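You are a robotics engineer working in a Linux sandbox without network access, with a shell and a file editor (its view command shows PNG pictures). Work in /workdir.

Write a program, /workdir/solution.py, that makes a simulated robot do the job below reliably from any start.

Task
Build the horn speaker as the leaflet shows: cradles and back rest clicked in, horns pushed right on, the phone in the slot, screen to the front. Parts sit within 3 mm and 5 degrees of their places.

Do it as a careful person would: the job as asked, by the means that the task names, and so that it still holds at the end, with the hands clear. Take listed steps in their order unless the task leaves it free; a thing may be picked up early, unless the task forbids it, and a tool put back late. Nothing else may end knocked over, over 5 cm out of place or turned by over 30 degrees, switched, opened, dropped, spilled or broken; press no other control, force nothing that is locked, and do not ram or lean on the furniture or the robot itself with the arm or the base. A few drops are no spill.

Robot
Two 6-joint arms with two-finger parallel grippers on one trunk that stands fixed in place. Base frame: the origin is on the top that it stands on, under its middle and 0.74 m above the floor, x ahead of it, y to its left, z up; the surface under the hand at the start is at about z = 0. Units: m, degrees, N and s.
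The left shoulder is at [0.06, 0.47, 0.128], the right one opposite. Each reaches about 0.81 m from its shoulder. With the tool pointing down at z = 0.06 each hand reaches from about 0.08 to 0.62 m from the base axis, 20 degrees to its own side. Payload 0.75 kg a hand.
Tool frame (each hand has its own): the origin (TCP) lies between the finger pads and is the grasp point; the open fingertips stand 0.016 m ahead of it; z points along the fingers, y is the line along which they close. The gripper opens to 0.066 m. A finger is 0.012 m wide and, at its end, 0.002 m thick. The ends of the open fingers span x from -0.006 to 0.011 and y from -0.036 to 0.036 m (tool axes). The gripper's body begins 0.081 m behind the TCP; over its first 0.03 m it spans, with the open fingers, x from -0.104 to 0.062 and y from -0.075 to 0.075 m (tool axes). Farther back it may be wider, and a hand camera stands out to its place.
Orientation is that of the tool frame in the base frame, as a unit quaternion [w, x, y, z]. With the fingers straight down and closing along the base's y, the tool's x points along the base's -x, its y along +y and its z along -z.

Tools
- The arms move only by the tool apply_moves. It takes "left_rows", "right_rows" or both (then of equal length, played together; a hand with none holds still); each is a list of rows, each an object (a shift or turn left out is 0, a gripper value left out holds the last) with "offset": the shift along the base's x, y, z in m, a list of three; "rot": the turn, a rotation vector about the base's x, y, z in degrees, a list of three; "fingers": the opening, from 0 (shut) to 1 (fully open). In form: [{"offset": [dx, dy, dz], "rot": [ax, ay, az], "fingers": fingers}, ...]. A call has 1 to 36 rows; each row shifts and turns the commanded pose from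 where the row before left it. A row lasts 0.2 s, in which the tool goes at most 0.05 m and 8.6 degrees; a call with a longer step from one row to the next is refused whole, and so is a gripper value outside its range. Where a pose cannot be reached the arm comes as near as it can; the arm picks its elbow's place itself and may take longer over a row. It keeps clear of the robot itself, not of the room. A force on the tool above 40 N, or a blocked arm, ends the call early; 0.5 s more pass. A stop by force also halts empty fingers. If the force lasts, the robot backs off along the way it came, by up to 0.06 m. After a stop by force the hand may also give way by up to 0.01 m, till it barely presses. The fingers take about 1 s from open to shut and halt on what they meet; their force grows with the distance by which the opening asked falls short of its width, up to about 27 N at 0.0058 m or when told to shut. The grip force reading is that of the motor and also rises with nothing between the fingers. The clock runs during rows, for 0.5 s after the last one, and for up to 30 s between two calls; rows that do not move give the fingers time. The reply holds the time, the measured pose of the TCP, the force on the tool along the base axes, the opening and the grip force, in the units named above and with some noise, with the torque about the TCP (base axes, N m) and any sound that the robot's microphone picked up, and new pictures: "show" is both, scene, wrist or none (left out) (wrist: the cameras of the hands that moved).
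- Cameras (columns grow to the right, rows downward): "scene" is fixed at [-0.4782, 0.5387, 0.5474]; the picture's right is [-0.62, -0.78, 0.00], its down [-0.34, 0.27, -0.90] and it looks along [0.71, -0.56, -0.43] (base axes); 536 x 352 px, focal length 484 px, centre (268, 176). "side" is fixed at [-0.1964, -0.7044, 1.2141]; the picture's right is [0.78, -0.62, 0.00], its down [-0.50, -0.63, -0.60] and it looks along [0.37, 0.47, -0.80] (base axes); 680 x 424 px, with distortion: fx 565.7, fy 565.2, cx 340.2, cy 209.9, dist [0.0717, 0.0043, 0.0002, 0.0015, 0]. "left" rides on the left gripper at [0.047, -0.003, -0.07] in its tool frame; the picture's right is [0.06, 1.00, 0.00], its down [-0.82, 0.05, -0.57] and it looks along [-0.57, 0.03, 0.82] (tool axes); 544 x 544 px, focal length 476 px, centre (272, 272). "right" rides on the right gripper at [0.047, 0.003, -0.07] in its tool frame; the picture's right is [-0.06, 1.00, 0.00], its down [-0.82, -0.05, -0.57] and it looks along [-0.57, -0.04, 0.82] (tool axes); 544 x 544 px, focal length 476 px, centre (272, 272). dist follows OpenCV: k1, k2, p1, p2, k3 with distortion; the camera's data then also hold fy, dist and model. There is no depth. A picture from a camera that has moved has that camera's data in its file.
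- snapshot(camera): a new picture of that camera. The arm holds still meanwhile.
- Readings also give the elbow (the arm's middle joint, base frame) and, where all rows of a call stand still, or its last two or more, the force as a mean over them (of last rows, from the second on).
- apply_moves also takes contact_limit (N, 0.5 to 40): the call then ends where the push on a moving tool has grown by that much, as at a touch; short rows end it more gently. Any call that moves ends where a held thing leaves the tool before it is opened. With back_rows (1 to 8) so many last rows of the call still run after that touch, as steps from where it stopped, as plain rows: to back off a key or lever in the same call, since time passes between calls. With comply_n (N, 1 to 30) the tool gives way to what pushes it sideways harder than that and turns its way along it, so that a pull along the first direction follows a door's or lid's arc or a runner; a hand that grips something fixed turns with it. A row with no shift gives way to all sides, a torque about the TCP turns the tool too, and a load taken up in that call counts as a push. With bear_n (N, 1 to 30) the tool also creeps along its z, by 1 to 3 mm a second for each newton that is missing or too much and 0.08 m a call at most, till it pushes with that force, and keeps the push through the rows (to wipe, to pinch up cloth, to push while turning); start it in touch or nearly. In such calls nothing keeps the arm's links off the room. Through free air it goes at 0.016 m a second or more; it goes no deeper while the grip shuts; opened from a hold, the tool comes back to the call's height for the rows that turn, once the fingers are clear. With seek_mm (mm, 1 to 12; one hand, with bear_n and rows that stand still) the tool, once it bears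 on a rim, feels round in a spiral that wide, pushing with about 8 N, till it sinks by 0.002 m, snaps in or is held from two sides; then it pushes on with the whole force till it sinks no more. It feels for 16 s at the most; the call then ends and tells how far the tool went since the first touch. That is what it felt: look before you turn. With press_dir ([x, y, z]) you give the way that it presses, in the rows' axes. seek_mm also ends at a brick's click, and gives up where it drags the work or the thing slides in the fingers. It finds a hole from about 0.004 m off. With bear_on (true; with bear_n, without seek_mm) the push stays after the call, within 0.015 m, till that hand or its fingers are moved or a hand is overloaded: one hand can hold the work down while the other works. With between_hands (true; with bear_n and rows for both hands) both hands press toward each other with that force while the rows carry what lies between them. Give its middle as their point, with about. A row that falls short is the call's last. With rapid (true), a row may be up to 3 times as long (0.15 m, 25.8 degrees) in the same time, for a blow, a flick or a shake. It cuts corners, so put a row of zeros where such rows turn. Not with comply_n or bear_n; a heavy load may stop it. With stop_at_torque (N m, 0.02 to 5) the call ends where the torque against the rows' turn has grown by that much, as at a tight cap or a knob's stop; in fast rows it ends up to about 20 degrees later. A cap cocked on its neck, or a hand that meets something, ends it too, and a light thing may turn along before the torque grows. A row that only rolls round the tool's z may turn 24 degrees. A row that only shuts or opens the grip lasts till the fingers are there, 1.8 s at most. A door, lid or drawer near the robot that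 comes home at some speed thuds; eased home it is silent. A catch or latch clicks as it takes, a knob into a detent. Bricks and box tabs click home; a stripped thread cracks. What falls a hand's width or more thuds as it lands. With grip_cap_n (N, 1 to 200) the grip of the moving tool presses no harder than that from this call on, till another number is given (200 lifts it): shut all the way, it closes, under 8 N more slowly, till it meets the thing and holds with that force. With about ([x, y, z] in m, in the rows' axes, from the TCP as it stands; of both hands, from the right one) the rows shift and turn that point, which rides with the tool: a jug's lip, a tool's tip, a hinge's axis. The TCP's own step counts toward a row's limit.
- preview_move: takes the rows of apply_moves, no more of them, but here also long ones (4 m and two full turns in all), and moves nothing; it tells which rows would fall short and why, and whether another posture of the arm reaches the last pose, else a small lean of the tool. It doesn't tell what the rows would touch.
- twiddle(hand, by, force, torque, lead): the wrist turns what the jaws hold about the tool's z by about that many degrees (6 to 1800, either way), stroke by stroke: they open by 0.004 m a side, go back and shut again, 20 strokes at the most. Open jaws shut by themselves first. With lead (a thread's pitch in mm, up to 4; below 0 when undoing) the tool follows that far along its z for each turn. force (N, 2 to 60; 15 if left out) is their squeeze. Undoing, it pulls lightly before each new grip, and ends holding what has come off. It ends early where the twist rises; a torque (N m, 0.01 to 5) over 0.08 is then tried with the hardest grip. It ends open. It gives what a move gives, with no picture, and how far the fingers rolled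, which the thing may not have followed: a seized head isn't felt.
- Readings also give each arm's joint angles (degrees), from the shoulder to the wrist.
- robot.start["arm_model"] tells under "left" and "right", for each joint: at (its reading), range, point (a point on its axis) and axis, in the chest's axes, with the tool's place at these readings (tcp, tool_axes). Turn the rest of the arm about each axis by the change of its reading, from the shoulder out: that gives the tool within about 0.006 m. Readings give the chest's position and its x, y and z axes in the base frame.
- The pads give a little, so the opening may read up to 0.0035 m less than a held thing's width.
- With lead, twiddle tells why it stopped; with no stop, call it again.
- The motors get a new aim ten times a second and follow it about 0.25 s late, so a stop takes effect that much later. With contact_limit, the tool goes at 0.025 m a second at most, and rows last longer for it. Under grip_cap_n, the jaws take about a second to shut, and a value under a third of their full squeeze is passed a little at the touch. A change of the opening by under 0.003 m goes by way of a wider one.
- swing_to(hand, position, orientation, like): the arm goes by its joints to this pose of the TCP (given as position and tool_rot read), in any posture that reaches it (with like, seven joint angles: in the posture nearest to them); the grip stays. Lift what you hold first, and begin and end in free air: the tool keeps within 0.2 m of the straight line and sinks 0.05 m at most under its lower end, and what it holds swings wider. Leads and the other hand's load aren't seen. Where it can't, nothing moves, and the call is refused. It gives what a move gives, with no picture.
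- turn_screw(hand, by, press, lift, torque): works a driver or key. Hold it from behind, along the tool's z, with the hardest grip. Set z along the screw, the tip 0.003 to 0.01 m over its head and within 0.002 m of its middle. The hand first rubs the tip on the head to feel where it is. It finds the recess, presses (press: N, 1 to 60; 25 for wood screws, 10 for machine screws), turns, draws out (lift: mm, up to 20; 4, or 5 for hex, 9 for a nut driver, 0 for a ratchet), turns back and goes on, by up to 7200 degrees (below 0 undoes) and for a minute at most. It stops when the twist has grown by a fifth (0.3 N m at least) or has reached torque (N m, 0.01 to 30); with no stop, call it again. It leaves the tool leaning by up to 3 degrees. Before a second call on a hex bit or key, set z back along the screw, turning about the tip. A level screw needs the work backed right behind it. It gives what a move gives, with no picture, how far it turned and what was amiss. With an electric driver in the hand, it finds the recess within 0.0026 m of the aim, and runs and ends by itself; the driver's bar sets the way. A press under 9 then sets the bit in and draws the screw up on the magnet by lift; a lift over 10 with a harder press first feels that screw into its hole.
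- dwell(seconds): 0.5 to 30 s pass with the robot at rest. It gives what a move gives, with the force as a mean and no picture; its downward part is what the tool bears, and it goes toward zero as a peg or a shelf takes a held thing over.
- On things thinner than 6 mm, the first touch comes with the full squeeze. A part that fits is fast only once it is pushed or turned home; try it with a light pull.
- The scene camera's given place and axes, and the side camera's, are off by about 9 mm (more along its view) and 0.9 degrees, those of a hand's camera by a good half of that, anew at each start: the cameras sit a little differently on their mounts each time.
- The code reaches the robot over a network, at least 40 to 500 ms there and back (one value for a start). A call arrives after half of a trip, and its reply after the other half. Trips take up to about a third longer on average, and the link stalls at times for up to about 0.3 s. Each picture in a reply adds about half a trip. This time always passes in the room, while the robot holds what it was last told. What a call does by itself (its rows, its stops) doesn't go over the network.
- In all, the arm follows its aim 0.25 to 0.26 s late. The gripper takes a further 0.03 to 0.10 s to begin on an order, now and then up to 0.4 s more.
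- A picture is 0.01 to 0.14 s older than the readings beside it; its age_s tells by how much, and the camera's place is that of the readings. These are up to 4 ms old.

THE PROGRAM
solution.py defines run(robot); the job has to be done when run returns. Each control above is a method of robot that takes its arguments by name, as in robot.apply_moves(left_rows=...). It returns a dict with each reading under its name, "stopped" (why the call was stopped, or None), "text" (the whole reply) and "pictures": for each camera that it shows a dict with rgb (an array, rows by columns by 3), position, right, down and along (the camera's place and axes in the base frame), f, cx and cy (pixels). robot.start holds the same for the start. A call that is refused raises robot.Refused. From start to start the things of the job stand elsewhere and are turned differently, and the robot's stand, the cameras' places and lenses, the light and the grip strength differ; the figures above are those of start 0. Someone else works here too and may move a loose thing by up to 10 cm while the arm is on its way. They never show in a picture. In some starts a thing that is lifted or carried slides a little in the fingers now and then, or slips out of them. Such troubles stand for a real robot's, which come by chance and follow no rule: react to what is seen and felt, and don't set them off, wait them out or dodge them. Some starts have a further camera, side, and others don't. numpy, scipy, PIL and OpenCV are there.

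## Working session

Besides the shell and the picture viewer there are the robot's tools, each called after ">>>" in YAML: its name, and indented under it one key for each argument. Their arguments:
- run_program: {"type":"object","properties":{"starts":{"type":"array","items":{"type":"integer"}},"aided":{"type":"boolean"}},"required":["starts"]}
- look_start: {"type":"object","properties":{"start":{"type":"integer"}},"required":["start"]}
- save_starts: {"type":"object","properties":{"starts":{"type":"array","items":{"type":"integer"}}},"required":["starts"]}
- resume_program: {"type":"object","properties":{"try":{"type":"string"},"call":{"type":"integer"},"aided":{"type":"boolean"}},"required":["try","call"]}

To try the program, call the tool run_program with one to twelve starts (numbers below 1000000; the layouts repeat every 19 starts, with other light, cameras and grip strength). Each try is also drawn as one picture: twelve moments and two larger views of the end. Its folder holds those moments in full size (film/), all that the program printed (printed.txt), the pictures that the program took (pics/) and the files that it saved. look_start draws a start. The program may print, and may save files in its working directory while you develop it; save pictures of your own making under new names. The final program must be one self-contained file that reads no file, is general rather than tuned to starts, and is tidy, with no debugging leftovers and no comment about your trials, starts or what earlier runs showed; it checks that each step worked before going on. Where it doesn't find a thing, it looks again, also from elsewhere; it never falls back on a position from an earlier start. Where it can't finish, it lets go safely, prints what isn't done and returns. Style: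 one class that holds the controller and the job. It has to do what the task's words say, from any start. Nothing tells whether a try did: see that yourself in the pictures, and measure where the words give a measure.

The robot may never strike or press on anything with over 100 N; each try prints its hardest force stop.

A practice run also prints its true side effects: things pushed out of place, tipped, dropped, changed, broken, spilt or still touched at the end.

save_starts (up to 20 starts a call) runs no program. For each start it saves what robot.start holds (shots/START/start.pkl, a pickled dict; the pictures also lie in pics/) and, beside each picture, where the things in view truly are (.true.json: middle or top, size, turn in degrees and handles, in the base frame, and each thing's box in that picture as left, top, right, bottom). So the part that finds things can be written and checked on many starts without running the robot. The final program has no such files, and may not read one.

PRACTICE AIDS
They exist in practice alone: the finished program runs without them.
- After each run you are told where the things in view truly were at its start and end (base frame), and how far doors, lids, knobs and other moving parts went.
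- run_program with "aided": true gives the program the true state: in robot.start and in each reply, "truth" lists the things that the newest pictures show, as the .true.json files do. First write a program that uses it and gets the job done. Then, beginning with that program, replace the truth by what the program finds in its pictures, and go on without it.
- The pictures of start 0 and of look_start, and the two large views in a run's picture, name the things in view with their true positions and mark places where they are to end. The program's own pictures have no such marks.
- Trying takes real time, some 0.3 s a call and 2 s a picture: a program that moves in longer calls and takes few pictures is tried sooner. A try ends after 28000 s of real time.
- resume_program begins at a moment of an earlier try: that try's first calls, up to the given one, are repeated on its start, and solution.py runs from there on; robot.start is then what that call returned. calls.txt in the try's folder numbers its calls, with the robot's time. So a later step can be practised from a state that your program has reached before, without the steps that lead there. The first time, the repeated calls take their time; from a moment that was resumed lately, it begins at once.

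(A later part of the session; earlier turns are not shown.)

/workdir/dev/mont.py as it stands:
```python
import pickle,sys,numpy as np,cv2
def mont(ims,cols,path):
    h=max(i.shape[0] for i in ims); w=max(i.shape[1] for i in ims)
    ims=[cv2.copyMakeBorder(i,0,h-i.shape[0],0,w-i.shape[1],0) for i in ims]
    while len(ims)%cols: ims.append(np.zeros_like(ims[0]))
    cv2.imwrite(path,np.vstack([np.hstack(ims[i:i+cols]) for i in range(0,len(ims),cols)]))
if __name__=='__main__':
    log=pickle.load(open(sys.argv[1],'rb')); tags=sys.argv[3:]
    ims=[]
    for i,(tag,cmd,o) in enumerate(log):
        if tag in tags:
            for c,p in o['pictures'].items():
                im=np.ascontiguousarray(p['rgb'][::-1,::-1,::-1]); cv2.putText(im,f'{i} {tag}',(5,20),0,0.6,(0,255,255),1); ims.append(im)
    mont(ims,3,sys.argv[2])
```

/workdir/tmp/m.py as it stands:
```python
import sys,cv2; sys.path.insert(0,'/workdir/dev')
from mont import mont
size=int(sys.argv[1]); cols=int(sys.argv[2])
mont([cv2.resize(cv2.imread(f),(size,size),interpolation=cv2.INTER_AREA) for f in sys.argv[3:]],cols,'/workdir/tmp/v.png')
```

>>> run_program:
  starts: [3,9]
  aided: true

```text
start 3: the program crashed; ended at 69 s after 26 calls; force stops 0; side effects: none; picture: runs/024_start3/film.png
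truly, at the start (base frame, m): grey sound duct middle [0.289, 0.252, 0.035], turned -106.0 degrees; orange horn middle [0.171, 0.33, 0.053], turned -90.0 degrees; orange horn middle [0.171, -0.22, 0.053], turned -90.0 degrees; teal phone middle [0.303, -0.01, 0.071], turned -90.0 degrees; notched cradle middle [0.283, -0.135, 0.04], turned -90.0 degrees; notched cradle middle [0.283, -0.19, 0.04], turned -90.0 degrees; padded back rest middle [0.293, 0.125, 0.073], turned -90.0 degrees; speaker leaflet middle [0.487, 0.025, 0.133], turned -78.0 degrees; speaker parts board middle [0.215, 0.055, 0.022], turned -90.0 degrees; slotted speaker base middle [0.18, 0.055, 0.015], turned -90.0 degrees
truly, at the end (base frame, m): grey sound duct middle [0.289, 0.252, 0.035], turned -106.0 degrees; orange horn middle [0.171, 0.33, 0.053], turned -90.0 degrees; orange horn middle [0.171, -0.22, 0.053], turned -90.0 degrees; teal phone middle [0.303, -0.01, 0.071], turned -90.0 degrees; notched cradle middle [0.283, -0.135, 0.04], turned -90.0 degrees; notched cradle middle [0.283, -0.19, 0.04], turned -90.0 degrees; padded back rest middle [0.293, 0.125, 0.073], turned -90.0 degrees; slotted speaker base middle [0.18, 0.055, 0.015], turned -90.0 degrees; speaker parts board middle [0.215, 0.055, 0.022], turned -90.0 degrees; speaker leaflet middle [0.487, 0.025, 0.133], turned -78.0 degrees
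solution.py:464: RuntimeWarning: divide by zero encountered in divide
  facing = -(points * (skin[:, 3:6] @ turned)).sum(-1) / points[..., 2]
solution.py:468: RuntimeWarning: invalid value encountered in multiply
  scores[first:first + 500] += np.bincount(pose, gain * shown, len(batch)) / len(skin)
solution.py:516: RuntimeWarning: divide by zero encountered in remainder
  tries = leaders[np.arange(1200) % len(best)] @ middle
Traceback (most recent call last):
  File "solution.py", line 1655, in run
    Dev(Recorder(robot)).build()
    ~~~~~~~~~~~~~~~~~~~~~~~~~~^^
  File "solution.py", line 1590, in build
    self.persist(self.take_stock, attempts=3)
    ~~~~~~~~~~~~^^^^^^^^^^^^^^^^^^^^^^^^^^^^^
  File "solution.py", line 1579, in persist
    return step(*arguments)
  File "solution.py", line 1208, in take_stock
    self.find_leaflet(views)
    ~~~~~~~~~~~~~~~~~^^^^^^^
  File "solution.py", line 1138, in find_leaflet
    poses = evolve(maps, shape, poses, self.random, spread((15, 15, 0), (0, 0, 5)), 4, 4)
  File "solution.py", line 516, in evolve
    tries = leaders[np.arange(1200) % len(best)] @ middle
            ~~~~~~~^^^^^^^^^^^^^^^^^^^^^^^^^^^^^
IndexError: index 0 is out of bounds for axis 0 with size 0

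start 9: the program crashed; ended at 484 s after 160 calls; force stops 0; side effects: sp cheek0 is still touched; picture: runs/024_start9/film.png
truly, at the start (base frame, m): grey sound duct middle [0.285, 0.236, 0.035], turned 72.0 degrees; orange horn middle [0.171, 0.23, 0.053], turned -90.0 degrees; orange horn middle [0.171, -0.32, 0.053], turned -90.0 degrees; teal phone middle [0.303, -0.11, 0.071], turned -90.0 degrees; notched cradle middle [0.283, -0.235, 0.04], turned -90.0 degrees; notched cradle middle [0.283, -0.29, 0.04], turned -90.0 degrees; padded back rest middle [0.293, 0.025, 0.073], turned -90.0 degrees; speaker leaflet middle [0.482, -0.019, 0.133], turned -88.0 degrees; speaker parts board middle [0.215, -0.045, 0.022], turned -90.0 degrees; slotted speaker base middle [0.18, -0.045, 0.015], turned -90.0 degrees
truly, at the end (base frame, m): grey sound duct middle [0.285, 0.236, 0.035], turned 72.0 degrees; orange horn middle [0.17, 0.23, 0.053], turned -90.0 degrees; orange horn middle [0.171, -0.32, 0.053], turned -90.0 degrees; teal phone middle [0.303, -0.11, 0.071], turned -90.0 degrees; notched cradle middle [0.179, -0.004, 0.062], turned -89.0 degrees; notched cradle middle [0.283, -0.29, 0.04], turned -90.0 degrees; padded back rest middle [0.293, 0.025, 0.073], turned -90.0 degrees; slotted speaker base middle [0.18, -0.045, 0.015], turned -90.0 degrees; speaker parts board middle [0.215, -0.045, 0.022], turned -90.0 degrees; speaker leaflet middle [0.482, -0.019, 0.133], turned -88.0 degrees; projector base middle [0.345, -0.045, -0.303], turned -90.0 degrees
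g again: the left cradle didn't go into its place.
checkpoint 04_left_cradle call 91
   present 0.80 451 [ 0.26 -0.29  0.21  0.01  0.09  0.04] [np.float64(0.84), np.float64(0.8), np.float64(0.89)]
   above [-2.86 -0.28  3.64]
   touch [-3.46  0.22  2.54] [-0.3  -1.09  2.89]
   touch [-3.91 -1.74  3.22] [-0.2  -0.62  1.61]
   touch [-4.02  0.34  3.81] [ 0.17 -0.3   0.61]
   touch [-4.1  -1.19  3.32] [-0.19 -1.27  1.1 ]
Trying again: the left cradle didn't go into its place.
checkpoint 05_left_cradle call 109
   present 0.80 447 [ 0.03  0.18 -0.23 -0.01  0.08  0.01] [np.float64(0.85), np.float64(0.84), np.float64(0.94)]
   above [-2.98 -1.68  2.57]
   touch [-2.65 -0.3   2.84] [-0.45 -2.01  3.02]
   touch [-2.53  1.13  2.94] [0.02 0.05 0.65]
   touch [-3.12 -1.97  2.95] [ 0.21 -1.74  0.83]
   touch [-2.87  0.68  2.61] [-0.52 -1.29  0.58]
Trying again: the left cradle didn't go into its place.
checkpoint 06_left_cradle call 127
   present 0.80 450 [-0.09 -0.2   0.08  0.06 -0.05  0.01] [np.float64(0.85), np.float64(0.8), np.float64(0.84)]
   above [-3.05  0.21  3.66]
   touch [-2.33  2.08  3.72] [-0.92 -2.65  2.33]
   touch [-1.25  0.11  3.48] [-0.53 -2.6   3.18]
   touch [-1.3   0.25  3.96] [-0.54 -1.55  0.  ]
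   touch [-0.29  0.85  3.21] [-0.14 -0.12  1.77]
Trying again: the left cradle didn't go into its place.
checkpoint 07_left_cradle call 144
   present 0.83 481 [ 0.18  0.17 -0.02 -0.04 -0.05  0.01] [np.float64(0.85), np.float64(0.8), np.float64(0.84)]
   above [-2.4   0.52  3.48]
   touch [-2.59 -2.85  3.69] [0.22 0.96 5.11]
   touch [-2.75 -0.28  3.36] [-0.6  -1.79  3.22]
   touch [-3.7   0.01  3.73] [-0.37 -1.76  1.93]
   touch [-3.9   2.15  3.89] [0.45 0.65 1.  ]
Traceback (most recent call last):
  File "solution.py", line 1655, in run
    Dev(Recorder(robot)).build()
    ~~~~~~~~~~~~~~~~~~~~~~~~~~^^
  File "solution.py", line 1592, in build
    self.persist(self.mount, name)
    ~~~~~~~~~~~~^^^^^^^^^^^^^^^^^^
  File "solution.py", line 1579, in persist
    return step(*arguments)
  File "solution.py", line 1646, in mount
    try: super().mount(name)
         ~~~~~~~~~~~~~^^^^^^
  File "solution.py", line 1523, in mount
    raise RuntimeError(f"the {name} didn't go into its place")
RuntimeError: the left cradle didn't go into its place
```

```bash
cd /workdir && head -50 runs/024_start9/printed.txt | cut -c1-170; python3 tmp/m.py 640 3 runs/024_start9/p_left_cradle_{0,1,2}.png
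```

```text
   stock left cradle 0.83 [ 0.04 -0.07 -0.33 -0.17 -0.   -0.12]
   stock right cradle 0.82 [-0.02 -0.44 -0.14 -0.35  0.08  0.3 ]
   stock left horn 0.80 [ 0.1   0.05 -0.18  0.05 -0.28 -0.05]
   stock right horn 0.82 [ 0.2   0.26 -2.24  0.04 -0.64 -0.06]
   stock back rest 0.87 [ 0.11  0.17  0.29  0.09 -0.02  0.09]
   stock phone 0.83 [ 0.07 -0.16  0.32 -0.06 -0.18 -0.08]
   found duct [105.17 281.02  34.82] [-0.  0.  1.] 0.80 2.80 1990
checkpoint 01_left_cradle call 26
   left cradle right cost 0.7 [ 0.  0. 17.] [ 0.  0. -1.] 20 20
   pick 0.73 95 [-2.38  0.36  2.02  0.01  1.88 -0.4 ]
   present 0.81 475 [-2.75  0.01  1.63  0.32 -2.12  0.22] [np.float64(0.85), np.float64(0.82), np.float64(0.99)]
   above [-2.84  0.45  3.15]
   touch [-2.56  0.12  2.95] [-0.43 -0.32  3.48]
   touch [-3.1  -2.77  3.9 ] [-0.98 -2.51  1.24]
   touch [-2.61 -0.62  4.25] [-1.   -1.83  1.6 ]
   touch [-0.88  1.78  4.4 ] [ 0.18 -0.07  0.02]
Trying again: the left cradle didn't go into its place.
checkpoint 02_left_cradle call 55
   present 0.80 449 [-0.38 -0.14  0.11 -0.18 -0.05 -0.  ] [np.float64(0.85), np.float64(0.8), np.float64(0.89)]
   above [-2.41 -0.46  3.37]
   touch [-2.64 -1.18  3.61] [ 0.19 -0.18  3.43]
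   touch [-3.51 -1.36  4.18] [-0.12 -0.62  0.39]
   touch [-3.63  1.19  4.22] [0.51 0.64 0.75]
   touch [-4.29 -1.08  3.76] [ 0.26 -0.56  0.81]
Trying again: the left cradle didn't go into its place.
checkpoint 03_left_cradle call 73
   present 0.79 445 [ 0.01  0.13  0.03  0.08  0.02 -0.04] [np.float64(0.84), np.float64(0.85), np.float64(0.93)]
   above [-3.03 -0.26  3.51]
   touch [-2.44  0.93  3.34] [-0.7  -1.94  1.9 ]
   touch [-0.71 -0.15  3.51] [ 0.12 -0.47  0.39]
   touch [-1.49 -1.48  4.05] [-0.79 -2.44  0.49]
   touch [-1.13 -0.76  3.42] [-0.86 -2.91  0.72]
Trying again: the left cradle didn't go into its place.
checkpoint 04_left_cradle call 91
   present 0.80 451 [ 0.26 -0.29  0.21  0.01  0.09  0.04] [np.float64(0.84), np.float64(0.8), np.float64(0.89)]
   above [-2.86 -0.28  3.64]
   touch [-3.46  0.22  2.54] [-0.3  -1.09  2.89]
   touch [-3.91 -1.74  3.22] [-0.2  -0.62  1.61]
   touch [-4.02  0.34  3.81] [ 0.17 -0.3   0.61]
   touch [-4.1  -1.19  3.32] [-0.19 -1.27  1.1 ]
Trying again: the left cradle didn't go into its place.
checkpoint 05_left_cradle call 109
   present 0.80 447 [ 0.03  0.18 -0.23 -0.01  0.08  0.01] [np.float64(0.85), np.float64(0.84), np.float64(0.94)]
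   above [-2.98 -1.68  2.57]
   touch [-2.65 -0.3   2.84] [-0.45 -2.01  3.02]
   touch [-2.53  1.13  2.94] [0.02 0.05 0.65]
   touch [-3.12 -1.97  2.95] [ 0.21 -1.74  0.83]
   touch [-2.87  0.68  2.61] [-0.52 -1.29  0.58]
Trying again: the left cradle didn't go into its place.
checkpoint 06_left_cradle call 127
```

View /workdir/tmp/v.png

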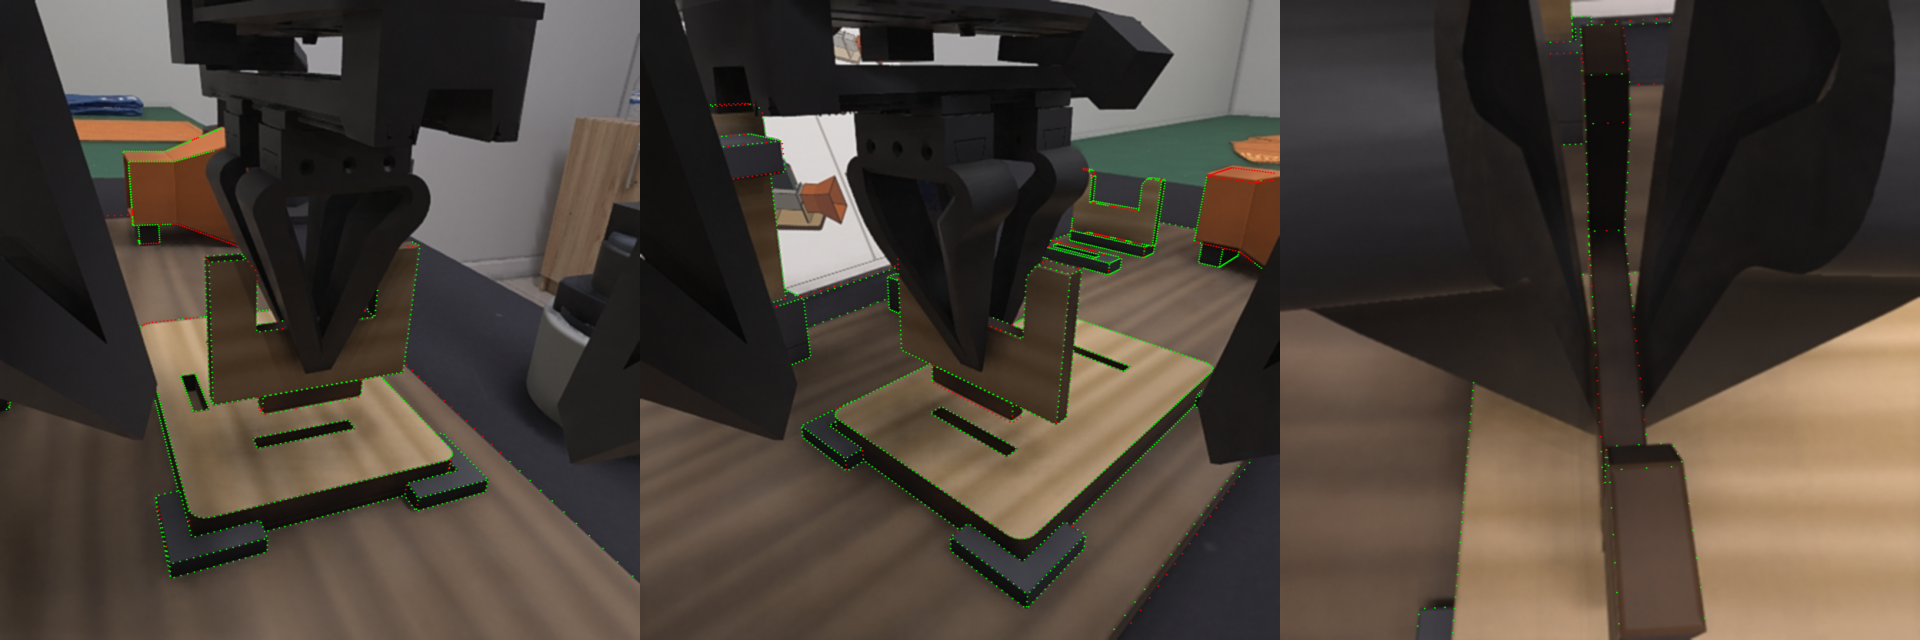

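```bash
cd /workdir && ls -la . src dev && wc -l src/*.py
```

```text
.:
total 140
drwxr-xr-x  9 agent agent  4096 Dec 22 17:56 .
drwxr-xr-x 22 root  root   4096 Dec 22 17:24 ..
-rwxr-xr-x  1 agent agent   174 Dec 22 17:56 build.sh
drwxr-xr-x  2 agent agent  4096 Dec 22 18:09 dev
drwxr-xr-x  2 agent agent  4096 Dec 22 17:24 pics
drwxr-xr-x 36 agent agent  4096 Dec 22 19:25 runs
drwxr-xr-x 22 agent agent  4096 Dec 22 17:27 shots
-rw-r--r--  1 agent agent 87867 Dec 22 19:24 solution.py
drwxr-xr-x  2 agent agent  4096 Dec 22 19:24 src
drwxr-xr-x  3 agent agent  4096 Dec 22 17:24 start0
drwxr-xr-x  3 agent agent  4096 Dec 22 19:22 tmp
-rw-r--r--  1 agent agent   682 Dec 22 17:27 tools_view.py

dev:
total 56
drwxr-xr-x 2 agent agent 4096 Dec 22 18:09 .
drwxr-xr-x 9 agent agent 4096 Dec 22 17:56 ..
-rw-r--r-- 1 agent agent 7984 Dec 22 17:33 core0.py
-rw-r--r-- 1 agent agent 2112 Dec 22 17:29 explore_head.py
-rw-r--r-- 1 agent agent 3050 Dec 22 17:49 explore_kin.py
-rw-r--r-- 1 agent agent 3959 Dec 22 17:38 geo0.py
-rw-r--r-- 1 agent agent  794 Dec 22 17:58 load.py
-rw-r--r-- 1 agent agent  731 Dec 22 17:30 mont.py
-rw-r--r-- 1 agent agent  708 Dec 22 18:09 plot.py
-rw-r--r-- 1 agent agent 2100 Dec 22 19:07 rec.py
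-rw-r--r-- 1 agent agent  716 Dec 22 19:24 t1.py
-rw-r--r-- 1 agent agent  509 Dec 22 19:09 t2.py
-rw-r--r-- 1 agent agent 1005 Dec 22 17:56 t_survey.py

src:
total 112
drwxr-xr-x 2 agent agent  4096 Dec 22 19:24 .
drwxr-xr-x 9 agent agent  4096 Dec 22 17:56 ..
-rw-r--r-- 1 agent agent 13389 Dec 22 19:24 a_geometry.py
-rw-r--r-- 1 agent agent 14171 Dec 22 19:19 b_vision.py
-rw-r--r-- 1 agent agent  3365 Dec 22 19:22 c_arm.py
-rw-r--r-- 1 agent agent 13149 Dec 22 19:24 d_control.py
-rw-r--r-- 1 agent agent 16478 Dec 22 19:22 e_seeing.py
-rw-r--r-- 1 agent agent  5605 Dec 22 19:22 f_finding.py
-rw-r--r-- 1 agent agent 12680 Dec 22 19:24 g_handling.py
-rw-r--r-- 1 agent agent  6214 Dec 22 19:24 h_job.py
  280 src/a_geometry.py
  254 src/b_vision.py
   60 src/c_arm.py
  254 src/d_control.py
  271 src/e_seeing.py
  105 src/f_finding.py
  251 src/g_handling.py
  125 src/h_job.py
 1600 total
```

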